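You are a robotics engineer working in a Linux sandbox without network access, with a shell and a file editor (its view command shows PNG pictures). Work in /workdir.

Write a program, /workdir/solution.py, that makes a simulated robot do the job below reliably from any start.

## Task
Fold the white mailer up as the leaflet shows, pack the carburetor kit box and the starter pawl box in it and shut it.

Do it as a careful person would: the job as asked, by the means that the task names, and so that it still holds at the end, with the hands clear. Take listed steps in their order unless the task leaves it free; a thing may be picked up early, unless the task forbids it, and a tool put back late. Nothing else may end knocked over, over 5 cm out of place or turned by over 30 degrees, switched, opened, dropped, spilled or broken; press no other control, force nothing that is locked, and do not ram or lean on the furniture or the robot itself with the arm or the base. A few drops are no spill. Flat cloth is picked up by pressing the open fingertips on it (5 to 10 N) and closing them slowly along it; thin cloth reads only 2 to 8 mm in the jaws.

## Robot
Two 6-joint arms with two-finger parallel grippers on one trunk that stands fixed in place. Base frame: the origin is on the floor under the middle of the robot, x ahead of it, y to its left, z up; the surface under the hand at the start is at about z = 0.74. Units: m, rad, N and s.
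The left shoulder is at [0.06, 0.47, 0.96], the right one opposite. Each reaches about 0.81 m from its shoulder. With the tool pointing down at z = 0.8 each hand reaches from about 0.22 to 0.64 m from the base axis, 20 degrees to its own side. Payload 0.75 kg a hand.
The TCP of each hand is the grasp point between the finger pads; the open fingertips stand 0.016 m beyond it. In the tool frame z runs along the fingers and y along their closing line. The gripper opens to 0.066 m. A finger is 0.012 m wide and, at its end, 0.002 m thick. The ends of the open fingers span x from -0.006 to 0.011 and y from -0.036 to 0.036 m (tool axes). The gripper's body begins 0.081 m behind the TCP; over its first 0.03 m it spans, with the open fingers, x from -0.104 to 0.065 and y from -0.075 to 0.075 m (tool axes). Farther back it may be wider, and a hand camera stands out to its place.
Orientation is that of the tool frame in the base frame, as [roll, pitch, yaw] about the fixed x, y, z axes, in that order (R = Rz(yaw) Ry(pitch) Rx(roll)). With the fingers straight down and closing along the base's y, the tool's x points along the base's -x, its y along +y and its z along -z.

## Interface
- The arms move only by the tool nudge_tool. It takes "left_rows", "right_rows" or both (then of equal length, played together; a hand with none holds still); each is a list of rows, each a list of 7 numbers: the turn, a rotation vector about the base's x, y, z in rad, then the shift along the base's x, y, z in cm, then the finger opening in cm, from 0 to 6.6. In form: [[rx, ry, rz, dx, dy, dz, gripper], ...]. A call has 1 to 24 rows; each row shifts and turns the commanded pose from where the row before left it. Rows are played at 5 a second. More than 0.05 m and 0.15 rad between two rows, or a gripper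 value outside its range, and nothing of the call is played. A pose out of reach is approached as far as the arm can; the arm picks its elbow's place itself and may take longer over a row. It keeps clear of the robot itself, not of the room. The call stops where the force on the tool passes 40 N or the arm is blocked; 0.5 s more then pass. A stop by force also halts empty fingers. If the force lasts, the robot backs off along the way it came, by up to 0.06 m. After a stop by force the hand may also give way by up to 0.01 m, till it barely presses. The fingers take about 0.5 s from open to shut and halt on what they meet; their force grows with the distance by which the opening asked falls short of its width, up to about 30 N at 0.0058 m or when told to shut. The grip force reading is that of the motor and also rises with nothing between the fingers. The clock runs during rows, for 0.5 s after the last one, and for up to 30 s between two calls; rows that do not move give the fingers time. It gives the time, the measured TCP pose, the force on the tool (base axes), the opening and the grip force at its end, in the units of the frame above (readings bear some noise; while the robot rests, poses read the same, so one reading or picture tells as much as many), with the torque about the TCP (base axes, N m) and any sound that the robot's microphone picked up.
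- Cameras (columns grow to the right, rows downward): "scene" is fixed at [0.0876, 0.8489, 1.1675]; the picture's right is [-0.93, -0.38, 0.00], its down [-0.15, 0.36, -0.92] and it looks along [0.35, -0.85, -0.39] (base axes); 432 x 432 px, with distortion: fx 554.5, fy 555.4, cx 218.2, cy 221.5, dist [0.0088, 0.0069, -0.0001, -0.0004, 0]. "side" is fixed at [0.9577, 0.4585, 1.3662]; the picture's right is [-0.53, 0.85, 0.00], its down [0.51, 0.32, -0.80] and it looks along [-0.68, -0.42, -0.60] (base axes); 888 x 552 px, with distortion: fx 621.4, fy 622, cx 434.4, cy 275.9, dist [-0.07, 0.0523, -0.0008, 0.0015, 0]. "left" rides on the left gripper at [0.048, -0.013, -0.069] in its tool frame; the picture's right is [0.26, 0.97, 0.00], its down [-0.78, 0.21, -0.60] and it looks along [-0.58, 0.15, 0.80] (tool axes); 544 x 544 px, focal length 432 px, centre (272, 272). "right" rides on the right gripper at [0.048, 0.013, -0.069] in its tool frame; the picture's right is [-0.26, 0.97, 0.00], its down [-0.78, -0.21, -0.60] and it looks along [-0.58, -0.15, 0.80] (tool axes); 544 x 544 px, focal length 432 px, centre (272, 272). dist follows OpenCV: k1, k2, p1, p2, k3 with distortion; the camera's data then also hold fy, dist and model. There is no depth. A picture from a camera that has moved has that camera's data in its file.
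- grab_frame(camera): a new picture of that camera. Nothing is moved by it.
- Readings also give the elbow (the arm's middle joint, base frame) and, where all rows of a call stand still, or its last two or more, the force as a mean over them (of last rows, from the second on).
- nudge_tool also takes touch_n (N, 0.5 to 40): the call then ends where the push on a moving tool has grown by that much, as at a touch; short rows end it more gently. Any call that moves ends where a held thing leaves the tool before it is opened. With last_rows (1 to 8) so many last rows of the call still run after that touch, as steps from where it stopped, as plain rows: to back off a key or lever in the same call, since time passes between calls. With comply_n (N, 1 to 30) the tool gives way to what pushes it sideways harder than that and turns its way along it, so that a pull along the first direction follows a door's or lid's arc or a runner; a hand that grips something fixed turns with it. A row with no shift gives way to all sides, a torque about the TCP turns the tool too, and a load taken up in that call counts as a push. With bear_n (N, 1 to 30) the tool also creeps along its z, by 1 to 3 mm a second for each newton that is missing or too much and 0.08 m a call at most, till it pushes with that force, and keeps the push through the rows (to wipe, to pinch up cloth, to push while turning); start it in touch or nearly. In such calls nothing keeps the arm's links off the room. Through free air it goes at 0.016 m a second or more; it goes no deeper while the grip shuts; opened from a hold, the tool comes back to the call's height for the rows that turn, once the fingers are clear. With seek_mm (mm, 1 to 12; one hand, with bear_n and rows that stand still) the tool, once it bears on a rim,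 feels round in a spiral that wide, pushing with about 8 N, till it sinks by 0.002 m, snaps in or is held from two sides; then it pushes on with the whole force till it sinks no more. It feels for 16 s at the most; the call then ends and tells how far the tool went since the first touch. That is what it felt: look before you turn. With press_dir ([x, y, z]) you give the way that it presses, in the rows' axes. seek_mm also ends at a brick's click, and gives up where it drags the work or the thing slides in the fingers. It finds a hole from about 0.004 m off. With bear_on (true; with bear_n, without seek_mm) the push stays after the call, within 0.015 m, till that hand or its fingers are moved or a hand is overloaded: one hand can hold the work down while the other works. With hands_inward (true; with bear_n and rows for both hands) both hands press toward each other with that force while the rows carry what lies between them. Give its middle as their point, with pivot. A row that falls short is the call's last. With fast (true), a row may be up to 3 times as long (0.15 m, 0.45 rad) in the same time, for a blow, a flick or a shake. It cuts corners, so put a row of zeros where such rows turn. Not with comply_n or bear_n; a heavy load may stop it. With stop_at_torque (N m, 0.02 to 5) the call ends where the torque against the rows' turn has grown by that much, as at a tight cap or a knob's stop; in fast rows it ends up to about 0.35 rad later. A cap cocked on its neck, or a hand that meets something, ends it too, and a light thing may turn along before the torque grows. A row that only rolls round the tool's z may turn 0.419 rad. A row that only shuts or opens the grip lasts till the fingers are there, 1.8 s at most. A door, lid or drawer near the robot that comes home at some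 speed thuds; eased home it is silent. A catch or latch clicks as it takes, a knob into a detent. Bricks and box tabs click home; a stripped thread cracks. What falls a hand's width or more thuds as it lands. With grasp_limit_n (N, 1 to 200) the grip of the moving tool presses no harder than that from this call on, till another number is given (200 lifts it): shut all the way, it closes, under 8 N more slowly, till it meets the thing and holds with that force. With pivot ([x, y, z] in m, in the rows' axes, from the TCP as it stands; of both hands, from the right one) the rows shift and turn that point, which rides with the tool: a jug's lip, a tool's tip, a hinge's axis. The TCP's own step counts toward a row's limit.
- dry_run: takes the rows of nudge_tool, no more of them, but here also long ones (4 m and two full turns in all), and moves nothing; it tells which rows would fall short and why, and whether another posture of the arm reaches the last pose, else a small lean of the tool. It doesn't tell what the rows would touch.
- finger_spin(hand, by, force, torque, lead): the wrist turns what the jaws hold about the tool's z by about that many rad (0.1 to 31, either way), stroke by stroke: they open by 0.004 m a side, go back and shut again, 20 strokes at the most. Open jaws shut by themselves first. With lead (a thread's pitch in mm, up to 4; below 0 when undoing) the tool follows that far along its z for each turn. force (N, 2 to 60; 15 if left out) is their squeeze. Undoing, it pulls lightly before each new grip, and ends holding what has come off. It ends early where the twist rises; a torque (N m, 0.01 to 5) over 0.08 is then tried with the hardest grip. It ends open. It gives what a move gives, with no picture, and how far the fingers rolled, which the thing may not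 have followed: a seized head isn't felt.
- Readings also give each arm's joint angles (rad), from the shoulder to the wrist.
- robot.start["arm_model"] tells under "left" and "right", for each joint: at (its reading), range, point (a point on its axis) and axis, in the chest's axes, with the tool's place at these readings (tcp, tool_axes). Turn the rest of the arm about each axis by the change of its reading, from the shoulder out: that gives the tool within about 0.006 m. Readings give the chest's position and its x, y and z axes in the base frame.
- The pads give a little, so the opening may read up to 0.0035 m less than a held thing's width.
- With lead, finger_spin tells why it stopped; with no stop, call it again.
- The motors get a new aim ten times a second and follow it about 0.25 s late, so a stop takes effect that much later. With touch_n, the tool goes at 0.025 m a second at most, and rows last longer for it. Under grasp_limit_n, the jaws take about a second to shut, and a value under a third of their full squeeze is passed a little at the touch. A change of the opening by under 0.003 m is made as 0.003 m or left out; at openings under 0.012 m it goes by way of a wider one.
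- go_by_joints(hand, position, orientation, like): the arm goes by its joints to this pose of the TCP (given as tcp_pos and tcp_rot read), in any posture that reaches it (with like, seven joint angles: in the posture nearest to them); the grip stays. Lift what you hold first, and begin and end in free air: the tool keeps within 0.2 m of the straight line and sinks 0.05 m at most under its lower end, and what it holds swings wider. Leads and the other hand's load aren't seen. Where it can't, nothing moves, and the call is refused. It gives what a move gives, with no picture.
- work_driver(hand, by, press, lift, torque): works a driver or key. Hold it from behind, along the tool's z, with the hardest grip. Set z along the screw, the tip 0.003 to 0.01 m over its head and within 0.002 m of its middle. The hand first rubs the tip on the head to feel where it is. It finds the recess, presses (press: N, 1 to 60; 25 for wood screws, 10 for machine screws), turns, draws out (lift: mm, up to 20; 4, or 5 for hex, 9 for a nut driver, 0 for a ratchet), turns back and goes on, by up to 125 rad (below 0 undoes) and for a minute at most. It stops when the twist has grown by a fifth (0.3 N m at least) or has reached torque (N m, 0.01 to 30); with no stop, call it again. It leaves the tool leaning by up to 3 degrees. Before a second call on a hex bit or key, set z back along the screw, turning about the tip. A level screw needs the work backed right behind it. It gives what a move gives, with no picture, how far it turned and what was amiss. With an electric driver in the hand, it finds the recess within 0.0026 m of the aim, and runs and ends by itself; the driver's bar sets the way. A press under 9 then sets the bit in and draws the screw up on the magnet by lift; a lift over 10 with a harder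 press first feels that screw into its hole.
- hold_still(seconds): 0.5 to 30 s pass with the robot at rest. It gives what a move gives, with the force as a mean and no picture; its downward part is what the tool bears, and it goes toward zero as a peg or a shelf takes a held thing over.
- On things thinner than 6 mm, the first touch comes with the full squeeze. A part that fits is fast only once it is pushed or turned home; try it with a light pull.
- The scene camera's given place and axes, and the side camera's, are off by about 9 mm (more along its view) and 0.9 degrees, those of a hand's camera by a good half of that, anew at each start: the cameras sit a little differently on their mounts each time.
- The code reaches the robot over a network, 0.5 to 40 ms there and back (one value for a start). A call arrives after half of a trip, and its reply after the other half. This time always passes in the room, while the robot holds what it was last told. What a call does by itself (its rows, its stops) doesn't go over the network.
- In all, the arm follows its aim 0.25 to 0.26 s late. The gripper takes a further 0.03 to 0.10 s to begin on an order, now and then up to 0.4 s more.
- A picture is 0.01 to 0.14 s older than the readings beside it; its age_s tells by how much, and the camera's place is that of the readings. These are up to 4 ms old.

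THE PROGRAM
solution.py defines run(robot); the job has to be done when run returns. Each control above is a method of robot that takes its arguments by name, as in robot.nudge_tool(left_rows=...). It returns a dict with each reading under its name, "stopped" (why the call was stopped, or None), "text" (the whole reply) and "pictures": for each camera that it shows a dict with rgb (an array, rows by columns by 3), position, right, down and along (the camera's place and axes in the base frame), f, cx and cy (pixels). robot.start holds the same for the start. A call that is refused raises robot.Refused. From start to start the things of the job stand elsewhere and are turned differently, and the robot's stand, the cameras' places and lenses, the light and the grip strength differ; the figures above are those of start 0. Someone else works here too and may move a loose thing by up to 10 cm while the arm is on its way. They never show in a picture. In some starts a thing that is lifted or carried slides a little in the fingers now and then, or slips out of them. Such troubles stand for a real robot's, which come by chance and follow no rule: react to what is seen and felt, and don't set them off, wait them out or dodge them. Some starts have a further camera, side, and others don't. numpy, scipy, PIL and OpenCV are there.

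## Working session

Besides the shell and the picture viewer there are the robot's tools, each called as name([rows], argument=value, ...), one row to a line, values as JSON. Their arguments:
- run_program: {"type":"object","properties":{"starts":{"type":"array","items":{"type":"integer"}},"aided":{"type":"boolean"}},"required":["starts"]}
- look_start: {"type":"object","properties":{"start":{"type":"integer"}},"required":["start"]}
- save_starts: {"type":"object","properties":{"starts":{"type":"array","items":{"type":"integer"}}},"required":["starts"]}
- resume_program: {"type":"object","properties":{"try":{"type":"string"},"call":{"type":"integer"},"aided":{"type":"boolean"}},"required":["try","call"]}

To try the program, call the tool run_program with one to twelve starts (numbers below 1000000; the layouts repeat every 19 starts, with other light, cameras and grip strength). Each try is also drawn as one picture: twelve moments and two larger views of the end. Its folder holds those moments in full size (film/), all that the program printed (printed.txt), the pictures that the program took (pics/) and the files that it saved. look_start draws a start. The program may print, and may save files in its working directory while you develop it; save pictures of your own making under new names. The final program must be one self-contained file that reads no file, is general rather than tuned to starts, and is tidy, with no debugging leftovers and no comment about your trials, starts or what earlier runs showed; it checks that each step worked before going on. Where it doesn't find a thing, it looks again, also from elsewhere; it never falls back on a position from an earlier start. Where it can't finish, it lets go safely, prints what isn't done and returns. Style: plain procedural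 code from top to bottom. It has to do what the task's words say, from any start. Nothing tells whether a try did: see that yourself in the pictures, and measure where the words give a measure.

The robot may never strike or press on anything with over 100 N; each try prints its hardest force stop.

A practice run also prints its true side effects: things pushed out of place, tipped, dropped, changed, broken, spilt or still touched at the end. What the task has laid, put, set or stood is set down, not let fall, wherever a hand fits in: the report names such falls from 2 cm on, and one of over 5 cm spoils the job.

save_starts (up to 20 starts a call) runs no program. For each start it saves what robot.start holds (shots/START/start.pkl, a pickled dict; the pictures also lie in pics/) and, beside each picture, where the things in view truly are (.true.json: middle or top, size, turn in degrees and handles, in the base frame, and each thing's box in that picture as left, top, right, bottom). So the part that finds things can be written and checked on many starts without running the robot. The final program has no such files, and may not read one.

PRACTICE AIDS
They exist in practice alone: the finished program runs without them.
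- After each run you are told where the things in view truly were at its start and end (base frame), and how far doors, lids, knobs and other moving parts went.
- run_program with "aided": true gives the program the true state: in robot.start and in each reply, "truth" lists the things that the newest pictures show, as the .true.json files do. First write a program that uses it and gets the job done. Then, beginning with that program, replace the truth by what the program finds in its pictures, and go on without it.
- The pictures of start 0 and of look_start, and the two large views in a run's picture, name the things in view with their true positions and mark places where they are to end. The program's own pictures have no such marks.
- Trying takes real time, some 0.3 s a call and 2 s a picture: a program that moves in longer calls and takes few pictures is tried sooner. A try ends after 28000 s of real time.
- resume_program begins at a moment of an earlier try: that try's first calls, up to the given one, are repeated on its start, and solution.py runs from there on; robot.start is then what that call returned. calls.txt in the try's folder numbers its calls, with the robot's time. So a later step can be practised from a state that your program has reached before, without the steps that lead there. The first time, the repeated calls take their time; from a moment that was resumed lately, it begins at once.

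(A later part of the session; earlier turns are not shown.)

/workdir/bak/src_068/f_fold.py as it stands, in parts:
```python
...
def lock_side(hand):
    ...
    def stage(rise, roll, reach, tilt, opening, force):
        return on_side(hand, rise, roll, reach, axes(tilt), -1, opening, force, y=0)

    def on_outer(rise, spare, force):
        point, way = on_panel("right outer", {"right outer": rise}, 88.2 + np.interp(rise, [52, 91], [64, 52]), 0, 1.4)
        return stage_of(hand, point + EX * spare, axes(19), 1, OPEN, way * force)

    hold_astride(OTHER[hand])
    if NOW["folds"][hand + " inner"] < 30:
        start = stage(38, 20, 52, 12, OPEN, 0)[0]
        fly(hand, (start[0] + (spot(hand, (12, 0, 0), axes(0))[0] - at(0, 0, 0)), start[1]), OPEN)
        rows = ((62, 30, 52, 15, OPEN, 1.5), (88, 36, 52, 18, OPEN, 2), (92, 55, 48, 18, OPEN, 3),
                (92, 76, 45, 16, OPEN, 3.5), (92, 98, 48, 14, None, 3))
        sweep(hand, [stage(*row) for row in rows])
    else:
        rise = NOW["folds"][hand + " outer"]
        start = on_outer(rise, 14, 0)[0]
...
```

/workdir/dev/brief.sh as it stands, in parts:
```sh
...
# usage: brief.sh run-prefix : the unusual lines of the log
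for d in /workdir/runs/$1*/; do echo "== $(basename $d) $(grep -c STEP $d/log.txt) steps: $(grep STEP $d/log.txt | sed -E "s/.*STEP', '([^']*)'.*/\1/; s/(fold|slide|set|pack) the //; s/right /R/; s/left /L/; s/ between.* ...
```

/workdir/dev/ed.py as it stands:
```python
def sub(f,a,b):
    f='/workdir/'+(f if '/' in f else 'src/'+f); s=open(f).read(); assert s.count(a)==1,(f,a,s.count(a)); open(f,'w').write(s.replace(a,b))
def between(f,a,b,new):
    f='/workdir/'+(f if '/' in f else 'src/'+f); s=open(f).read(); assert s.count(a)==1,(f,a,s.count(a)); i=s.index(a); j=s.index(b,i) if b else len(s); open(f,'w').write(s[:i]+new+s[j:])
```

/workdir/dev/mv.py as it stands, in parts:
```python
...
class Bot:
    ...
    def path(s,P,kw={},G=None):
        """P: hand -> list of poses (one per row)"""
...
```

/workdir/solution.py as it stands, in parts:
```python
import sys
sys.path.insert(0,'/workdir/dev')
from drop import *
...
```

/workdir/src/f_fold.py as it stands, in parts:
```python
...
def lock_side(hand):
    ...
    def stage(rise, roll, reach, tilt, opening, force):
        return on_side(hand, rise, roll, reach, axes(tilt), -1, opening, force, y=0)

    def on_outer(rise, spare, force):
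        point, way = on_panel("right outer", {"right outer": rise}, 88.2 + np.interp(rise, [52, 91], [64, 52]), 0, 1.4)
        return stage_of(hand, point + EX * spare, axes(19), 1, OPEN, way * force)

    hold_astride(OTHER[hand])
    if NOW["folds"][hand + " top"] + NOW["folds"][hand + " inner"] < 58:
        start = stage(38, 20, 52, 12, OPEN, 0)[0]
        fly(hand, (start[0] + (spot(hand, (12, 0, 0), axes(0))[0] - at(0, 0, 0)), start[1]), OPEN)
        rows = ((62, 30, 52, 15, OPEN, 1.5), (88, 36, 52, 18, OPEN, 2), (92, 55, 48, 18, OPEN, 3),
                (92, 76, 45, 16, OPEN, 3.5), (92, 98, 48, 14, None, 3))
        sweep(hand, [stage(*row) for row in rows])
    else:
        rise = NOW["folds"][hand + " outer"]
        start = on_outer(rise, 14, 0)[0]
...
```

resume_program(try="062_start19", call=547, aided=true)

```text
start 19: the program ran to its end; ended at 1181 s after 103 calls; force stops 3, the hardest at 40 N; side effects: none; picture: runs/071_start19/film.png
truly, at the start (base frame, m): white mailer middle [0.302, 0.092, 0.741], turned -75.0 degrees; carburetor kit box middle [0.374, 0.375, 0.749], turned 40.0 degrees; white mailer inside top [0.306, 0.093, 0.743], turned -75.0 degrees; starter pawl box middle [0.335, -0.19, 0.75], turned -77.0 degrees; white mailer left back ear middle [0.356, 0.219, 0.741], turned to 0.0 degrees (shut 90.0, open 0.0); white mailer left inner wall middle [0.25, 0.283, 0.741], turned to -0.0 degrees (shut 90.0, open 0.0); white mailer left wall top middle [0.26, 0.248, 0.741], turned to -0.0 degrees (shut 90.0, open 0.0); white mailer left lid wing middle [0.439, 0.236, 0.741], turned to 0.0 degrees (shut 90.0, open 0.0); white mailer right front ear middle [0.249, -0.034, 0.741], turned to -0.0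 degrees (shut 90.0, open 0.0); white mailer left outer wall middle [0.27, 0.211, 0.741], turned to -0.0 degrees (shut 90.0, open 0.0); white mailer right outer wall middle [0.335, -0.026, 0.741], turned to -0.0 degrees (shut 90.0, open 0.0); white mailer right wall top middle [0.345, -0.063, 0.741], turned to -0.0 degrees (shut 90.0, open 0.0); white mailer right inner wall middle [0.354, -0.098, 0.741], turned to -0.0 degrees (shut 90.0, open 0.0); white mailer front wall middle [0.22, 0.07, 0.741], turned to 0.0 degrees (shut 90.0, open 0.0); white mailer right back ear middle [0.412, 0.011, 0.741], turned to 0.0 degrees (shut 90.0, open 0.0); white mailer back wall middle [0.386, 0.115, 0.741], turned to -0.0 degrees (shut 90.0, open 0.0)
truly, at the end (base frame, m): white mailer middle [0.361, 0.014, 0.741], turned -88.0 degrees; carburetor kit box middle [0.45, 0.375, 0.749], turned -90.0 degrees; white mailer inside top [0.365, 0.014, 0.743], turned -88.0 degrees; starter pawl box middle [0.531, -0.249, 0.75], turned -86.0 degrees; white mailer right inner wall middle [0.366, -0.091, 0.823], turned to 30.2 degrees (shut 90.0, open 0.0); white mailer left lid wing middle [0.415, 0.119, 0.86], turned to 0.0 degrees (shut 90.0, open 0.0); white mailer right wall top middle [0.367, -0.117, 0.798], turned to 57.9 degrees (shut 90.0, open 0.0); white mailer right lid wing middle [0.424, -0.086, 0.86], turned to 1.2 degrees (shut 90.0, open 0.0); white mailer left front ear middle [0.327, 0.099, 0.776], turned to 87.1 degrees (shut 90.0, open 0.0); white mailer right front ear middle [0.334, -0.068, 0.776], turned to 99.0 degrees (shut 90.0, open 0.0); white mailer tuck flap middle [0.425, 0.017, 0.941], turned to 0.0 degrees (shut 90.0, open 0.0); white mailer right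 outer wall middle [0.366, -0.096, 0.768], turned to 50.0 degrees (shut 90.0, open 0.0); white mailer left back ear middle [0.389, 0.097, 0.776], turned to 98.7 degrees (shut 90.0, open 0.0); white mailer left wall top middle [0.355, 0.175, 0.742], turned to 0.8 degrees (shut 90.0, open 0.0); white mailer lid middle [0.42, 0.017, 0.86], turned to -0.1 degrees (shut 90.0, open 0.0); white mailer left inner wall middle [0.353, 0.212, 0.742], turned to 0.5 degrees (shut 90.0, open 0.0)
truly, parts that move: white mailer left back ear turns from 90 (shut) to 0 (open) degrees: 0 at the start, -57.6 to 172 on the way, 98.7 at the end; white mailer left inner wall turns from 90 (shut) to 0 (open) degrees: -0 at the start, -0 to 0.6 on the way, 0.5 at the end; white mailer left wall top turns from 90 (shut) to 0 (open) degrees: -0 at the start, -0 to 9.8 on the way, 0.8 at the end; white mailer left lid wing turns from 90 (shut) to 0 (open) degrees: 0 at the start, 0 to 0 on the way, 0 at the end; white mailer right front ear turns from 90 (shut) to 0 (open) degrees: -0 at the start, -50.9 to 172 on the way, 99 at the end; white mailer left outer wall turns from 90 (shut) to 0 (open) degrees: -0 at the start, -12.5 to 2.9 on the way, 0 at the end; white mailer right outer wall turns from 90 (shut) to 0 (open) degrees: -0 at the start, -5.5 to 90.6 on the way, 50 at the end; white mailer right wall top turns from 90 (shut) to 0 (open) degrees: -0 at the start, -0 to 97.8 on the way, 57.9 at the end
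While trying to fold the right outer: injected.
While trying to fold the right outer: the right hand was held up.
While trying to fold the right outer: the right hand was held up.
While trying to fold the right outer: the right hand was held up.
```

```bash
cd /workdir; sed 's/np.float64//g' runs/071*/log.txt | grep "LOOK\|STEP\|STUCK\|SOUND\|STOP\|DONE\|FAIL\|BOX\|laid" | sed "/STEP/s/ [A-Z]*=[0-9].*//" | cut -c1-190 | head -70
```

```text
  ('STEP', 'fold the right outer')
  ('STUCK', 'injected') RI=61 RO=90 RFE=93 LFE=99 RBE=90 LBE=99 RT=97 front=90 back=85 |d 1 2 1 1 t0
LOOK 574 [347, 9, -89] moved [-16, 11, 1] front=85 back=86 LFE=86 LBE=98 RFE=93 RBE=90 RO=51 RT=86 ERR RI-32 RT+30[-1, 1, 1]
  ('STEP', 'fold the right outer')
STOPPED stopped in row 4 (right hand): the force on the tool passed its limit at 40 N (the readings are from
  ('STUCK', 'the right hand was held up') LFE=87 RI=30 LBE=99 RFE=148 RT=86 RBE=147 RO=57 front=88 |d 3 2 1 1 t0
LOOK 598 [351, 9, -89] moved [4, 0, 0] front=86 back=87 LFE=87 LBE=98 RFE=101 RBE=98 RO=51 RT=83 ERR RI-28 RT+27[0, 0, 0]
  ('STEP', 'fold the right outer')
STOPPED stopped in row 4 (right hand): the force on the tool passed its limit at 40 N (the readings are from
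  ('STUCK', 'the right hand was held up') LFE=87 RI=28 LBE=99 RFE=143 RT=88 RBE=142 RO=53 front=88 |d -1 2 1 1 t0
LOOK 622 [354, 12, -88] moved [3, 3, 1] front=87 back=87 LFE=87 LBE=98 RFE=101 RBE=100 RO=51 RT=82 ERR RI-25 RT+24[0, 0, 1]
  ('STEP', 'fold the right outer')
STOPPED stopped in row 4 (right hand): the force on the tool passed its limit at 40 N (the readings are from
  ('STUCK', 'the right hand was held up') LFE=87 RI=27 LBE=99 RFE=135 RT=90 RBE=133 RO=50 front=88 |d -1 3 1 1 t0
LOOK 646 [357, 15, -87] moved [3, 3, 1] front=87 back=88 LFE=87 LBE=98 RFE=101 RBE=99 RO=49 RT=76 RI=12 ERR RI-18 RT+18[0, 0, 0]
FAILED could not fold the right outer
```

```bash
cd /workdir; python - <<'E'
import sys; sys.path.insert(0,'/workdir/dev')
from ed import *
sub('f_fold.py','if NOW["folds"][hand + " inner"] < 30:','if NOW["folds"][hand + " top"] + NOW["folds"][hand + " inner"] < 58:')
E
grep -n "def lock_side" -A62 src/f_fold.py | grep -n trace | head -3; head -c 300 solution.py; grep -h "LOOK" runs/062*/log.txt | grep -o "[RL]O=[45][0-9] [RL]T=[0-9]*\( [RL]I=-\?[0-9]*\)\?" | sed 's/[RL]O=[0-9]* //; s/[RL]//g' | sort | uniq -c | tr '\n' ';'
```

```text
31:342-        trace(("pinch", gap(hand)), hand)
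36:347-                trace((limit, gap(hand)), hand)
46:357-        trace("top", hand)
import sys
sys.path.insert(0,'/workdir/dev')
from drop import *
_move=lib.move; cnt={'right':0,'left':0,'pack':0}
def mv(step=15.0,grips=None,**k):
    if step==2.5 and grips:
        h=next(iter(grips)); cnt[h]+=1
        if h=='right' and cnt[h]==1: raise Stuck('injected')
        if h=='left' and      1 T=30;      1 T=32;      2 T=33;      3 T=34;      6 T=35;      2 T=36;      4 T=37;      4 T=38;      1 T=39;
```

resume_program(try="062_start19", call=547, aided=true)

```text
start 19: the program ran to its end; ended at 1404 s after 240 calls; force stops 0; side effects: none; picture: runs/072_start19/film.png
truly, at the start (base frame, m): white mailer middle [0.302, 0.092, 0.741], turned -75.0 degrees; carburetor kit box middle [0.374, 0.375, 0.749], turned 40.0 degrees; white mailer inside top [0.306, 0.093, 0.743], turned -75.0 degrees; starter pawl box middle [0.335, -0.19, 0.75], turned -77.0 degrees; white mailer left back ear middle [0.356, 0.219, 0.741], turned to 0.0 degrees (shut 90.0, open 0.0); white mailer left inner wall middle [0.25, 0.283, 0.741], turned to -0.0 degrees (shut 90.0, open 0.0); white mailer left wall top middle [0.26, 0.248, 0.741], turned to -0.0 degrees (shut 90.0, open 0.0); white mailer left lid wing middle [0.439, 0.236, 0.741], turned to 0.0 degrees (shut 90.0, open 0.0); white mailer right front ear middle [0.249, -0.034, 0.741], turned to -0.0 degrees (shut 90.0, open 0.0); white mailer left outer wall middle [0.27, 0.211, 0.741], turned to -0.0 degrees (shut 90.0, open 0.0); white mailer right outer wall middle [0.335, -0.026, 0.741], turned to -0.0 degrees (shut 90.0, open 0.0); white mailer right wall top middle [0.345, -0.063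, 0.741], turned to -0.0 degrees (shut 90.0, open 0.0); white mailer right inner wall middle [0.354, -0.098, 0.741], turned to -0.0 degrees (shut 90.0, open 0.0); white mailer front wall middle [0.22, 0.07, 0.741], turned to 0.0 degrees (shut 90.0, open 0.0); white mailer right back ear middle [0.412, 0.011, 0.741], turned to 0.0 degrees (shut 90.0, open 0.0); white mailer back wall middle [0.386, 0.115, 0.741], turned to -0.0 degrees (shut 90.0, open 0.0)
truly, at the end (base frame, m): white mailer middle [0.357, -0.039, 0.741], turned -89.0 degrees; carburetor kit box middle [0.45, 0.375, 0.749], turned -90.0 degrees; white mailer inside top [0.361, -0.039, 0.743], turned -89.0 degrees; starter pawl box middle [0.531, -0.249, 0.75], turned -86.0 degrees; white mailer left inner wall middle [0.356, 0.075, 0.832], turned to 20.0 degrees (shut 90.0, open 0.0); white mailer left lid wing middle [0.409, 0.063, 0.86], turned to 0.0 degrees (shut 90.0, open 0.0); white mailer left wall top middle [0.356, 0.092, 0.799], turned to 47.0 degrees (shut 90.0, open 0.0); white mailer right lid wing middle [0.41, -0.141, 0.86], turned to 1.1 degrees (shut 90.0, open 0.0); white mailer right wall top middle [0.357, -0.125, 0.81], turned to 94.6 degrees (shut 90.0, open 0.0); white mailer tuck flap middle [0.411, -0.039, 0.941], turned to 0.0 degrees (shut 90.0, open 0.0); white mailer left front ear middle [0.327, 0.044, 0.774], turned to 93.8 degrees (shut 90.0, open 0.0); white mailer right front ear middle [0.329, -0.125, 0.774], turned to 89.5 degrees (shut 90.0, open 0.0); white mailer left outer wall middle [0.356, 0.071, 0.769], turned to 51.2 degrees (shut 90.0, open 0.0); white mailer right outer wall middle [0.358, -0.128, 0.776], turned to 89.6 degrees (shut 90.0, open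 0.0); white mailer right inner wall middle [0.357, -0.121, 0.776], turned to 84.8 degrees (shut 90.0, open 0.0); white mailer lid middle [0.41, -0.039, 0.86], turned to 0.0 degrees (shut 90.0, open 0.0)
truly, parts that move: white mailer left back ear turns from 90 (shut) to 0 (open) degrees: 0 at the start, 0 to 98.9 on the way, 93.8 at the end; white mailer left inner wall turns from 90 (shut) to 0 (open) degrees: -0 at the start, -0 to 47.5 on the way, 20 at the end; white mailer left wall top turns from 90 (shut) to 0 (open) degrees: -0 at the start, -0 to 99 on the way, 47 at the end; white mailer left lid wing turns from 90 (shut) to 0 (open) degrees: 0 at the start, 0 to 0 on the way, 0 at the end; white mailer right front ear turns from 90 (shut) to 0 (open) degrees: -0 at the start, -0 to 99.3 on the way, 89.5 at the end; white mailer left outer wall turns from 90 (shut) to 0 (open) degrees: -0 at the start, -0 to 90.4 on the way, 51.2 at the end; white mailer right outer wall turns from 90 (shut) to 0 (open) degrees: -0 at the start, -0 to 90.8 on the way, 89.6 at the end; white mailer right wall top turns from 90 (shut) to 0 (open) degrees: -0 at the start, -0 to 95.6 on the way, 94.6 at the end
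While trying to fold the right outer: injected.
```

```bash
cd /workdir; ls runs | tail -1; sed 's/np.float64//g' runs/072*/log.txt | grep "LOOK\|STEP\|STUCK\|SOUND\|STOP\|DONE\|FAIL\|BOX\|laid" | sed "/STEP/s/ [A-Z]*=[0-9].*//" | cut -c1-190 | head -70
```

```text
072_start19
  ('STEP', 'fold the right outer')
  ('STUCK', 'injected') RI=64 RO=90 RFE=92 LFE=99 LBE=99 RBE=91 RT=94 front=90 back=85 |d 1 2 1 1 t0
LOOK 574 [344, 9, -85] moved [-19, 10, 5] front=86 back=86 LFE=87 LBE=98 RFE=95 RBE=89 RO=51 RT=81 ERR RI-27 RT+26[0, 0, 0]
  ('STEP', 'fold the right outer')
SOUND ['heard: click']
LOOK 611 [344, 9, -85] moved [0, 1, 0] front=89 back=90 LFE=88 LBE=98 RFE=90 RBE=90 RO=90 RT=90 RI=90 ERR [1, 1, 0]
  ('STEP', 'set the mailer straight')
LOOK 624 [359, 0, -90] moved [-1, 0, 0] front=89 back=89 LFE=87 LBE=98 RFE=90 RBE=90 RO=90 RT=90 RI=90 ERR [1, 0, 0]
  ('STEP', 'fold the left outer')
LOOK 650 [359, 1, -90] moved [0, 1, 0] front=90 back=90 LFE=90 LBE=98 LO=38 LT=32 RFE=90 RBE=90 RO=90 RT=90 RI=90 ERR [0, -1, 0]
  ('STEP', 'fold the left outer')
STOPPED stopped in row 3 (left hand): the held thing left the tool; the commanded pose is now the measured o
STOPPED stopped in row 2 (left hand): the held thing left the tool; the commanded pose is now the measured o
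STOPPED stopped in row 1 (left hand): the held thing left the tool; the commanded pose is now the measured o
STOPPED stopped in row 2 (left hand): the held thing left the tool; the commanded pose is now the measured o
LOOK 690 [353, -31, -92] moved [-5, -32, -2] front=90 back=90 LFE=93 LBE=90 LO=52 LT=28 LI=55 RFE=90 RBE=90 RO=89 RT=90 RI=90 ERR LI+31 LT-30[1, -1, 1]
  ('STEP', 'fold the left outer')
LOOK 721 [353, -34, -91] moved [0, -3, 1] front=90 back=90 LFE=93 LBE=91 LO=52 LT=20 LI=50 RFE=90 RBE=90 RO=90 RT=90 RI=90 ERR LI+30 LT-28[1, -1, 1]
  ('STEP', 'fold the left outer')
LOOK 752 [352, -36, -90] moved [-1, -2, 1] front=90 back=90 LFE=93 LBE=92 LO=52 LT=19 LI=50 RFE=90 RBE=90 RO=90 RT=90 RI=90 ERR LI+30 LT-29[1, -1, 0]
  ('STEP', 'fold the left outer')
LOOK 783 [352, -38, -89] moved [0, -2, 1] front=90 back=90 LFE=95 LBE=93 LO=52 LT=17 LI=51 RFE=90 RBE=90 RO=90 RT=90 RI=90 ERR LI+31 LT-30[1, 0, 1]
FAILED could not fold the left outer
```

```bash
cd /workdir; ls; ls dev src bak; wc -l src/*; cat dev/build.py
```

```text
bak
dev
pics
runs
shots
solution.py
src
start0
bak:
solution_063.py
src_044
src_050
src_053
src_056
src_061
src_063
src_065
src_068

dev:
__pycache__
aided_stub.py
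brief.sh
build.py
cal1.py
cal2.py
cal3.py
cal_15.pkl
ck_b1.pkl
ck_b2.pkl
ck_back.pkl
ck_bleft.pkl
ck_bright.pkl
ck_ears.pkl
ck_eleft.pkl
ck_eright.pkl
ck_f1.pkl
ck_front.pkl
ck_h1.pkl
ck_h2.pkl
ck_hold.pkl
ck_lleft.pkl
ck_lright.pkl
ck_p0.pkl
ck_p1.pkl
ck_p2.pkl
ck_rleft.pkl
ck_rright.pkl
ck_s1.pkl
ck_s10.pkl
ck_s11.pkl
ck_s12.pkl
ck_s2.pkl
ck_s3.pkl
ck_s4.pkl
ck_s5.pkl
ck_s6.pkl
ck_s7.pkl
ck_s8.pkl
ck_s9.pkl
ck_w0.pkl
ck_wing.pkl
clear.py
d1.py
d2.py
d3.py
d4.py
d5.py
d6.py
d7.py
d8.py
d9.py
dp
drop.py
ed.py
exp.py
fing.py
fr3.py
fr4.py
fric.py
geo0.py
handview.py
kin.py
kp.py
last2.py
lib.py
lint.py
log.txt
model.py
mont.py
mv.py
off.py
part.sh
rect0.py
sag.py
sag2.py
show.sh
t_search.py
t_top.py
v0.py
v1.py
v2.py
v3.py

src:
a_base.py
b_model.py
b_route.py
c_see.py
d_cal.py
e_look.py
f_fold.py
g_pack.py
h_job.py
   273 src/a_base.py
   110 src/b_model.py
   123 src/b_route.py
   236 src/c_see.py
   150 src/d_cal.py
   389 src/e_look.py
   445 src/f_fold.py
   300 src/g_pack.py
   122 src/h_job.py
  2148 total
import glob,re,subprocess
s=''.join(open(f).read() for f in sorted(glob.glob('/workdir/src/[a-y]_*.py')))
s=''.join(l for l in s.splitlines(True) if not re.match(r'\s*trace\(',l))
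assert 'trace' not in s
open('/workdir/solution.py','w').write(s); compile(s,'s','exec'); print(len(s.splitlines()))
```

```bash
cd /workdir; cat src/a_base.py src/b_model.py src/b_route.py
```

```text
"""Fold the white mailer, pack the carburetor kit box and the starter pawl box in it, and shut it.

The flat blank serves as a target on which both arms and all cameras are calibrated. From then on a model of the
mailer, its place and the angle of each crease, is fitted to new pictures after every step, and a step that did not
take is done again. Card springs back, so each crease is bent well beyond the angle at which it is to rest.

A pose is (position, axes) of the fingertips in the base frame, in m. Places on the mailer are in mm in its own frame:
X to the right along its floor, Y toward its lid, z up from the table. They are given for its right side and mirrored
for the left hand. Angles of folds and of the tool are in degrees.
"""
import cv2
import numpy as np
from scipy.ndimage import map_coordinates
from scipy.optimize import least_squares
from scipy.spatial.transform import Rotation

# ---------------------------------------------------------------- figures

TABLE = 0.74
CARD = 0.0028
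SIDE = {"left": 1, "right": -1}
OTHER = {"left": "right", "right": "left"}
FIXED = ("scene", "side")
EX, EY, EZ = np.eye(3)

UPPER_ARM, FOREARM, HAND = np.hypot(0.3, 0.06), 0.3, 0.1997
TIP = np.array([0.0036, 0.0, 0.016])  # middle of the fingers' ends, from the TCP
STIFFNESS = np.array([70.0, 265.0, 227.0, 78.0, 75.0, 30.0])  # of each joint, N m / rad
OPEN = 66.0

NOW = {}  # the robot, its last reply and what is known of the mailer
ARM = {}  # per hand: command, grip and calibration


class Stuck(Exception):
    """A step that cannot be finished."""


# ---------------------------------------------------------------- geometry

def unit(v):
    v = np.asarray(v, float)
    return v / np.linalg.norm(v)


def rot(v):
    return cv2.Rodrigues(np.asarray(v, float))[0]


def rotvec(R):
    return Rotation.from_matrix(R).as_rotvec()


def turn(axis, degrees):
    return rot(np.asarray(axis, float) * np.radians(degrees))


def tilted(azimuth, tilt, spin=0.0):
    """Tool axes: leaning by tilt from straight down, pointing toward azimuth, spun about z."""
    return turn(EZ, azimuth) @ turn(EY, 180 - tilt) @ turn(EZ, spin)


def shoulder(hand):
    return np.array([0.06, 0.47 * SIDE[hand], 0.96])


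def forward(hand, q):
    """TCP pose for six joint angles."""
    s = -SIDE[hand]
    R = rot(EZ * s * q[0]) @ rot(EY * q[1])
    p = shoulder(hand) + R @ [0.06, 0, 0.3]
    R = R @ rot(EY * q[2]) @ rot(EZ * s * q[3])
    p = p + R[:, 2] * FOREARM
    R = R @ rot(EY * q[4]) @ rot(EZ * s * q[5])
    return p + R[:, 2] * HAND, R


def inverse(hand, p, R):
    """Joint angles for a TCP pose; the arm is stretched out where the pose is too far."""
    s = -SIDE[hand]
    w = p - HAND * R[:, 2] - shoulder(hand)
    d = min(np.linalg.norm(w), UPPER_ARM + FOREARM - 1e-5)
    swing, crank = np.arctan2(w[1], w[0]), np.arctan2(0.06, 0.3)
    lift = np.arctan2(np.hypot(w[0], w[1]), w[2]) - crank
    lift -= np.arccos((UPPER_ARM ** 2 + d * d - FOREARM ** 2) / (2 * UPPER_ARM * d))
    elbow = np.pi + crank - np.arccos((UPPER_ARM ** 2 + FOREARM ** 2 - d * d) / (2 * UPPER_ARM * FOREARM))
    M = (rot(EZ * swing) @ rot(EY * (lift + elbow))).T @ R
    return np.array([s * swing, lift, elbow, s * np.arctan2(M[1, 2], M[0, 2]),
                     np.arccos(np.clip(M[2, 2], -1, 1)), s * np.arctan2(M[2, 1], -M[2, 0])])


def tip_from_joints(hand, q, cal=None):
    """True fingertip pose for joint readings. cal: joint offsets, shoulder shift, tool shift."""
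    cal = ARM[hand]["cal"] if cal is None else cal
    p, R = forward(hand, q + cal[:6])
    return p + cal[6:9] + R @ (TIP + cal[9:12]), R


def joints_for_tip(hand, pose):
    cal = ARM[hand]["cal"]
    p, R = pose
    return inverse(hand, p - cal[6:9] - R @ (TIP + cal[9:12]), R) - cal[:6]


def read_pose(hand, reply):
    return np.array(reply[hand + "_tcp_pos"]), Rotation.from_euler("xyz", reply[hand + "_tcp_rot"]).as_matrix()


def joints(hand):
    return inverse(hand, *read_pose(hand, NOW["reply"]))


def tip(hand):
    return tip_from_joints(hand, joints(hand))


def reachable(hand, pose):
    q = joints_for_tip(hand, pose)
    return q[1] < 1.2 and 0.5 < q[2] < 2.45 and abs(q[3]) < 2.6 and 0.2 < q[4] < 2.1 and abs(q[5]) < 2.95


def jacobian(hand, q):
    return np.array([tip_from_joints(hand, q + step)[0] - tip_from_joints(hand, q - step)[0]
                     for step in np.eye(6) * 1e-4]).T / 2e-4


def pressed(hand, pose, force):
    """The pose to aim at, so that the soft arm pushes with this force on something at that pose."""
    q = joints_for_tip(hand, pose)
    return tip_from_joints(hand, q + jacobian(hand, q).T @ force / STIFFNESS)


def droop(q):
    """How far each joint gives under the arm's own weight."""
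    s, c = np.sin(q[1] + q[2]), np.cos(q[1] + q[2])
    elbow = 0.06 * np.cos(q[1]) + 0.3 * np.sin(q[1])
    hand = 0.3 * s + 0.1 * (np.cos(q[4]) * s + np.sin(q[4]) * np.cos(q[3]) * c)
    return np.array([0, 0.063 * elbow + 0.026 * hand, 0.03 * hand, -0.02 * np.sin(q[4]) * np.sin(q[3]) * s,
                     0.007 * (np.sin(q[4]) * c + np.cos(q[4]) * np.cos(q[3]) * s), 0])


def trail(q):
    """How far each joint trails its aim by friction."""
    return np.array([5.5, 4.0, 6.2, 1.2, 2.0, 5.5]) * 1e-3 + np.abs(droop(q)) * [0, 0.5, 0.2, 0.1, 0, 0]


def blend(a, b, t):
    return a[0] + (b[0] - a[0]) * t, rot(rotvec(b[1] @ a[1].T) * t) @ a[1]


# ---------------------------------------------------------------- moving

def begin(robot):
    NOW.update(robot=robot, reply=robot.start, place=None, folds=dict.fromkeys(PANELS, 0.0), boxes={}, leaflet=0.58,
               carrying=None, clicks=0, packed=[])
    for hand in SIDE:
        ARM[hand] = dict(cal=np.zeros(15), sag=np.zeros(6), mount=nominal_mount(hand), pictures=[],
                         grip=round(robot.start[hand + "_finger_gap"] * 1000, 1))
    command_anew({hand: park_pose(hand) for hand in outward(SIDE)})


def restart_command(hand):
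    """After a stop the robot's command is the measured pose."""
    ARM[hand].update(command=read_pose(hand, NOW["reply"]), aim=joints(hand), goal=tip(hand), way=np.zeros(6))


def command_anew(poses):
    """Send both hands to fingertip poses given outright, so that the rows' starting point is known."""
    for _ in range(3):
        stopped = False
        for hand, pose in poses.items():
            q = joints_for_tip(hand, pose)
            p, R = forward(hand, q - droop(q) - ARM[hand]["sag"])
            try:
                NOW["reply"] = NOW["robot"].go_by_joints(
                    hand=hand, position=p.tolist(), orientation=Rotation.from_matrix(R).as_euler("xyz").tolist(),
                    like=list(NOW["reply"][hand + "_joint angles"]))
                ARM[hand].update(command=(p, R), aim=q, goal=pose, way=np.zeros(6))
                stopped |= bool(NOW["reply"]["stopped"])
            except NOW["robot"].Refused:
                trace(("REFUSED", hand))
                restart_command(hand)
        if not stopped:
            return
    for hand in poses:
        restart_command(hand)


def play(paths, grips=None, free=False, **options):
    """Play one fingertip pose a row, leading each joint by its friction. True if not stopped.

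    After a move in free air the joints' sag is learnt from where they came to rest.
    """
    count = len(next(iter(paths.values())))
    for first in range(0, count, 24):
        rows = {}
        for hand, path in paths.items():
            arm = ARM[hand]
            rows[hand + "_rows"] = []
            for i in range(first, min(first + 24, count)):
                if grips and hand in grips:
                    arm["grip"] = float(np.broadcast_to(grips[hand], count)[i])
                q = joints_for_tip(hand, path[i])
                arm["way"] = np.clip(arm["way"] + (q - arm["aim"]) / 0.001, -1, 1)
                p, R = forward(hand, q - droop(q) - arm["sag"] + arm["way"] * trail(q))
                spin, shift = rotvec(R @ arm["command"][1].T), p - arm["command"][0]
                spin *= min(1, 0.148 / (np.linalg.norm(spin) + 1e-9))
                shift *= min(1, 0.049 / (np.linalg.norm(shift) + 1e-9))
                rows[hand + "_rows"].append([*map(float, spin), *map(float, shift * 100), arm["grip"] / 10])
                arm.update(aim=q, goal=path[i], command=(arm["command"][0] + shift, rot(spin) @ arm["command"][1]))
        try:
            reply = NOW["reply"] = NOW["robot"].nudge_tool(**rows, **options)
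        except NOW["robot"].Refused as refusal:
            raise Stuck("a move was refused (%s)" % refusal)
        NOW["clicks"] += "click" in reply["text"]
        if "left the tool" in (reply["stopped"] or ""):
            row = min(first + int(reply["stopped"].split()[3]), count) - 1
            command_anew({hand: paths[hand][row] if hand in paths else ARM[hand]["goal"] for hand in SIDE})
            rest = {hand: np.broadcast_to(values, count)[row:] for hand, values in (grips or {}).items()}
            return not NOW["carrying"] and play({hand: path[row:] for hand, path in paths.items()}, rest, **options)
        if reply["stopped"] or any("hand out of reach" in key for key in reply):
            for hand in SIDE if reply["stopped"] else paths:
                restart_command(hand)
            short = max(np.linalg.norm(tip(hand)[0] - paths[hand][-1][0]) for hand in paths)
            return not reply["stopped"] and short < 0.015
    if free:
        for hand in paths:
            arm = ARM[hand]
            arm["aim"] = joints(hand)
            arm["sag"] += 0.5 * (arm["aim"] - inverse(hand, *arm["command"]) - droop(arm["aim"])
                                 + arm["way"] * trail(arm["aim"]) - arm["sag"])
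    return True


def spaced(hand, poses, step):
    """Distance along a chain of poses from the hand's last goal on, in rows of step mm."""
    chain = [ARM[hand]["goal"]] + poses
    return [max(np.linalg.norm(b[0] - a[0]) * 1000 / step, np.linalg.norm(rotvec(b[1] @ a[1].T)) / 0.1)
            for a, b in zip(chain, chain[1:])]


def move(step=15.0, grips=None, free=False, options=None, **goals):
    """Straight lines through each hand's pose or list of poses, both hands in step."""
    goals = {hand: goal if isinstance(goal, list) else [goal] for hand, goal in goals.items()}
    legs = max(len(poses) for poses in goals.values())
    goals = {hand: poses + poses[-1:] * (legs - len(poses)) for hand, poses in goals.items()}
    counts = np.ceil(np.max([spaced(hand, poses, step) for hand, poses in goals.items()], axis=0) + 1e-6)
    paths = {}
    for hand, poses in goals.items():
        chain = [ARM[hand]["goal"]] + poses
        paths[hand] = [blend(a, b, k / n) for a, b, n in zip(chain, chain[1:], counts) for k in np.arange(1, n + 1)]
    return play(paths, grips, free, **(options or {}))


def settle(hand):
    """In free air: correct until the fingertips are where they were sent."""
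    for _ in range(3):
        if np.linalg.norm(tip(hand)[0] - ARM[hand]["goal"][0]) > 0.0015:
            play({hand: [ARM[hand]["goal"]] * 2}, free=True)


def grip(rows=3, options=None, **openings):
    """Open or shut hands (mm) where they stand."""
    play({hand: [ARM[hand]["goal"]] * rows for hand in openings}, openings, **(options or {}))


def gap(hand):
    return NOW["reply"][hand + "_finger_gap"] * 1000


def dwell(seconds):
    """Keep a crease bent for a while, so that the card takes the fold."""
    NOW["reply"] = NOW["robot"].hold_still(seconds=seconds)


# ---------------------------------------------------------------- the mailer's shape

def mirrored(points, sx=1, sy=1):
    points = [(x * sx, y * sy) for x, y in points]
    return points if sx * sy > 0 else points[::-1]


def blank_panels():
    """name: (parent, point on the crease, its axis, outline), in mm on the flat blank.

    X runs to the right along the floor, Y toward the lid.
    """
    ear = [(85, 55), (128, 55), (131.5, 58.5), (131.5, 102.5), (107, 117.5), (85, 118.7)]
    panels = {
        "floor": (None, (0, 0), (1, 0), [(-88.2, -51.5), (88.2, -51.5), (88.2, 51.5), (-88.2, 51.5)]),
        "front": ("floor", (0, -51.5), (-1, 0), [(-85, -120.5), (-10, -120.5), (-7, -113.8), (0, -111), (7, -113.8),
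                                                 (10, -120.5), (85, -120.5), (85, -51.5), (-85, -51.5)]),
        "back": ("floor", (0, 51.5), (1, 0), [(-85, 51.5), (85, 51.5), (85, 120.7), (-85, 120.7)]),
        "lid": ("back", (0, 120.7), (1, 0), [(-77, 120.7), (77, 120.7), (77, 220.1), (-77, 220.1)]),
        "flap": ("lid", (0, 220.1), (1, 0), [(-72, 220.1), (72, 220.1), (70, 262), (67.5, 272), (60, 279.5), (50, 282),
                                             (-50, 282), (-60, 279.5), (-67.5, 272), (-70, 262)])}
    for hand, side in SIDE.items():
        s = -side
        for name, parent, x, outline in (
                ("front ear", "front", 85, mirrored(ear, 1, -1)),
                ("back ear", "back", 85, ear),
                ("outer", "floor", 88.2, [(88.2, -53), (157.3, -53), (157.3, 53), (88.2, 53)]),
                ("top", hand + " outer", 157.3, [(157.3, -49.5), (164.1, -49.3), (164.1, 49.3), (157.3, 49.5)]),
                ("inner", hand + " top", 164.1, [(164.1, -49.3), (231.5, -46.2), (231.5, -9), (234.3, -8), (234.3, 8),
                                                 (231.5, 9), (231.5, 46.2), (164.1, 49.3)]),
                ("wing", "lid", 77, [(77, 123), (86, 124), (96, 127.5), (108, 134), (122, 146.5), (136, 164.5),
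                                     (136, 191.5), (77, 213.5)])):
            panels[hand + " " + name] = (parent, (x * s, 0), (0, -s), mirrored(outline, s))
    return panels


PANELS = blank_panels()


def panel_frames(place, folds):
    """Each panel's (R, t) from the flat blank (m, z = 0 in mid card) to the base frame."""
    frames = {"floor": (rot(EZ * place[2]), np.array([place[0], place[1], TABLE + CARD / 2]))}
    for name, (parent, point, axis, _) in PANELS.items():
        if parent:
            R0, t0 = frames[parent]
            point, R = np.array([*point, 0]) / 1000, turn([*axis, 0], folds.get(name, 0))
            frames[name] = (R0 @ R, t0 + R0 @ (point - R @ point))
    return frames


def blank_outline(step):
    """Points (m) on the flat blank's rim, with their outward normals."""
    polygons = [np.array(panel[3], np.float32) for panel in PANELS.values()]
    points, normals = [], []
    for polygon in polygons:
        for a, b in zip(polygon, np.roll(polygon, -1, 0)):
            length = np.linalg.norm(b - a)
            normal, count = np.array([b[1] - a[1], a[0] - b[0]]) / length, max(int(length / step), 1)
            for t in (np.arange(count) + 0.5) / count:
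                p = a + (b - a) * t
                beyond = tuple(map(float, p + normal * 5))
                if length > 3 and all(cv2.pointPolygonTest(other, beyond, False) < 0 for other in polygons):
                    points.append([*p / 1000, CARD / 2])
                    normals.append([*normal, 0])
    return np.array(points), np.array(normals)


RIM, RIM_OUT = blank_outline(5)


def blank_map():
    """The flat blank at 2 px a mm from (-300, -200) on: each panel's number, and 255 off the card."""
    labels = np.full((1100, 1200), 255, np.uint8)
    for number, panel in enumerate(PANELS.values()):
        cv2.fillPoly(labels, [np.round((np.array(panel[3]) + [300, 200]) * 2).astype(np.int32)], number)
    return labels


LABELS = blank_map()
CARD_AREA = cv2.morphologyEx((LABELS < 255).astype(np.uint8), cv2.MORPH_CLOSE, np.ones((9, 9)))
OFF_CARD = (cv2.distanceTransform((LABELS == 255).astype(np.uint8), cv2.DIST_L2, 5)
            - cv2.distanceTransform(CARD_AREA, cv2.DIST_L2, 5)) / 2


def on_blank(chart, points):
    """What a chart of the flat blank holds at these points (mm)."""
    cells = np.clip((points[..., :2] + [300, 200]) * 2 + 0.5, 0, [1199, 1099]).astype(int)
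    return chart[cells[..., 1], cells[..., 0]]


def off_card(points):
    """How far (mm) these points lie outside the flat blank; inside it, less than zero."""
    return on_blank(OFF_CARD, points)


def at(x, y, z):
    """Base-frame point for mm in the mailer's frame, z from the table."""
    place = NOW["place"]
    return np.array([place[0], place[1], TABLE]) + rot(EZ * place[2]) @ np.array([x, y, z]) / 1000


def pose_at(point, axes):
    """Fingertip pose from a point (mm) and tool axes in the mailer's frame."""
    return at(*point), rot(EZ * NOW["place"][2]) @ axes


def in_mailer(p):
    return (p - at(0, 0, 0)) @ rot(EZ * NOW["place"][2]) * 1000


# ---------------------------------------------------------------- ways through free air

def hand_blocks(hand, opening):
    """The gripper as boxes (low corner, high corner) in the fingertip frame."""
    lens = -13 * SIDE[hand]
    blocks = [[(-24, -77, -117), (26, 77, -90)], [(20, lens - 12, -109), (63, lens + 12, -87)],
              [(-115, -35, -155), (-40, 35, -110)], [(-42, -38, -250), (30, 38, -117)]]
    for x0, x1, y0, y1, z0, z1 in ((-9, 8, 0, 7, -14, 0), (-15, 12, 1, 14, -30, -14),
                                   (-22, 17, 3, 22, -48, -30), (-29, 24, 5, 28, -90, -48)):
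        blocks += [[(x0, opening / 2 + y0, z0), (x1, opening / 2 + y1, z1)],
                   [(x0, -opening / 2 - y1, z0), (x1, -opening / 2 - y0, z1)]]
    return np.array(blocks, float) / 1000


def lattice(low, high, step):
    axes = [np.linspace(a, b, int((b - a) / step) + 2) for a, b in zip(low, high)]
    return np.stack(np.meshgrid(*axes), -1).reshape(-1, len(axes))


def forearm_points(hand, q, pose):
    R = rot(EZ * -SIDE[hand] * q[0]) @ rot(EY * q[1])
    elbow, wrist = shoulder(hand) + R @ [0.06, 0, 0.3], pose[0] - pose[1][:, 2] * (HAND + TIP[2])
    return wrist + np.linspace(0, 1, 7)[:, None] * (elbow - wrist)


def panel_points(outline):
    polygon = np.array(outline, np.float32)
    points = [p for p in lattice(polygon.min(0), polygon.max(0), 14)
              if cv2.pointPolygonTest(polygon, (float(p[0]), float(p[1])), False) >= 0]
    return np.c_[np.vstack([points, polygon]) / 1000, np.zeros(len(points) + len(polygon))]


PANEL_POINTS = {name: panel_points(panel[3]) for name, panel in PANELS.items()}


def obstacles(hand):
    """Points on the mailer, the small boxes and the other arm, and each point's radius."""
    other = OTHER[hand]
    p, R = pose = tip(other)
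    points = [p + lattice(*block, 0.025) @ R.T for block in hand_blocks(other, gap(other))]
    if NOW["place"] is not None:
        points += [t + PANEL_POINTS[name] @ R.T for name, (R, t) in panel_frames(NOW["place"], NOW["folds"]).items()]
    for box in (box for box in NOW["boxes"].values() if box is not NOW["carrying"]):
        points.append(box["middle"] + lattice(-box["size"] / 2, box["size"] / 2, 0.02) @ rot(EZ * box["yaw"]).T)
    points = np.vstack(points + [forearm_points(other, joints(other), pose)])
    return points, np.r_[np.zeros(len(points) - 7), np.full(7, 0.05)]


def clearances(hand, q, blocks, points, radii):
    """How far (m) the arm at these joint angles is from the points, the table, the robot's body and the leaflet."""
    p, R = pose = tip_from_joints(hand, q)
    near = np.linalg.norm(points - p + R[:, 2] * 0.11, axis=1) < 0.23
    local = ((points[near] - p) @ R)[:, None]
    beyond = np.maximum(blocks[:, 0] - local, local - blocks[:, 1])
    gaps = np.linalg.norm(np.maximum(beyond, 0), axis=2) + np.minimum(beyond.max(2), 0) - radii[near, None]
    arm = np.linalg.norm(points[:, None] - forearm_points(hand, q, pose), axis=2) - radii[:, None] - 0.045
    picks = np.array(np.meshgrid([0, 1], [0, 1], [0, 1])).reshape(3, -1).T
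    x, y, z = (p + blocks[:, picks, [0, 1, 2]].reshape(-1, 3) @ R.T).T
    body = np.minimum(np.maximum(x - 0.185, z - 0.83), np.hypot(x - 0.06, np.abs(y) - 0.47) - 0.08)
    return np.array([min(gaps.min(initial=1), arm.min(initial=1)), z.min() - TABLE - 0.005, body.min(),
                     (NOW["leaflet"] + 0.3 * (z - TABLE) - x).min()])


def room(hand, q, blocks, points, radii):
    return clearances(hand, q, blocks, points, radii).min()


def travel(a, b):
    """Roughly how far (m) the hand's parts go between two sets of joint angles."""
    return np.linalg.norm((b - a) * [0.5, 0.5, 0.45, 0.2, 0.25, 0.14])


def route(hand, start, end, opening):
    """Joint angles to pass on a clear way, by two random trees that grow toward each other."""
    blocks, (points, radii) = hand_blocks(hand, opening), obstacles(hand)
    ends = [(q, room(hand, q, blocks, points, radii) - 0.003) for q in (start, end)]

    def clear(a, b):
        count = int(travel(a, b) / 0.012) + 1
        for q in a + (b - a) * np.arange(1, count + 1)[:, None] / count:
            needed = min([0.025] + [space + 0.2 * travel(q, tight) for tight, space in ends])
            if room(hand, q, blocks, points, radii) < needed:
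                return False
        return True

    if clear(start, end):
        return [start, end]
    random, trees = np.random.default_rng(0), [[[start]], [[end]]]
    for k in range(1200):
        mine, theirs = trees[k % 2], trees[1 - k % 2]
        target = start + (end - start) * random.uniform() + random.normal(size=6) * [0.3, 0.25, 0.3, 0.3, 0.3, 0.3]
        target = np.clip(target, [-3, -3, 0.5, -2.7, 0.25, -2.95], [3, 1.2, 2.45, 2.7, 2.0, 2.95])
        branch = min(mine, key=lambda way: travel(way[-1], target))
        new = branch[-1] + (target - branch[-1]) * min(1, random.uniform(0.03, 0.15) / travel(branch[-1], target))
        if not clear(branch[-1], new):
            continue
        mine.append(branch + [new])
        meeting = min(theirs, key=lambda way: travel(way[-1], new))
        if clear(new, meeting[-1]):
            way = mine[-1] + meeting[::-1] if k % 2 == 0 else meeting + mine[-1][::-1]
            short = [0]
            while short[-1] < len(way) - 1:
                short.append(next(i for i in range(len(way) - 1, short[-1], -1)
                                  if i == short[-1] + 1 or clear(way[short[-1]], way[i])))
            return [way[i] for i in short]
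    raise Stuck("no clear way for the %s hand" % hand)


def fly(hand, pose, opening=None):
    """Through free air and round what stands in the way, joint by joint."""
    opening = ARM[hand]["grip"] if opening is None else opening
    way = route(hand, joints_for_tip(hand, ARM[hand]["goal"]), joints_for_tip(hand, pose),
                opening if opening > 0 else max(gap(hand), 0) * (ARM[hand]["grip"] == 0))
    path = []
    for a, b in zip(way, way[1:]):
        poses = [tip_from_joints(hand, a + (b - a) * t) for t in np.linspace(0, 1, 9)]
        count = 2 + int(8 * max(max(np.linalg.norm(u[0] - v[0]) / 0.03, np.linalg.norm(rotvec(u[1] @ v[1].T)) / 0.115)
                                for u, v in zip(poses, poses[1:])))
        path += [tip_from_joints(hand, a + (b - a) * t) for t in [*np.arange(1, count) / count, 1 - 0.3 / count, 1]]
    if not play({hand: path}, {hand: opening}, free=True):
        raise Stuck("the %s hand was stopped on its way" % hand)
```

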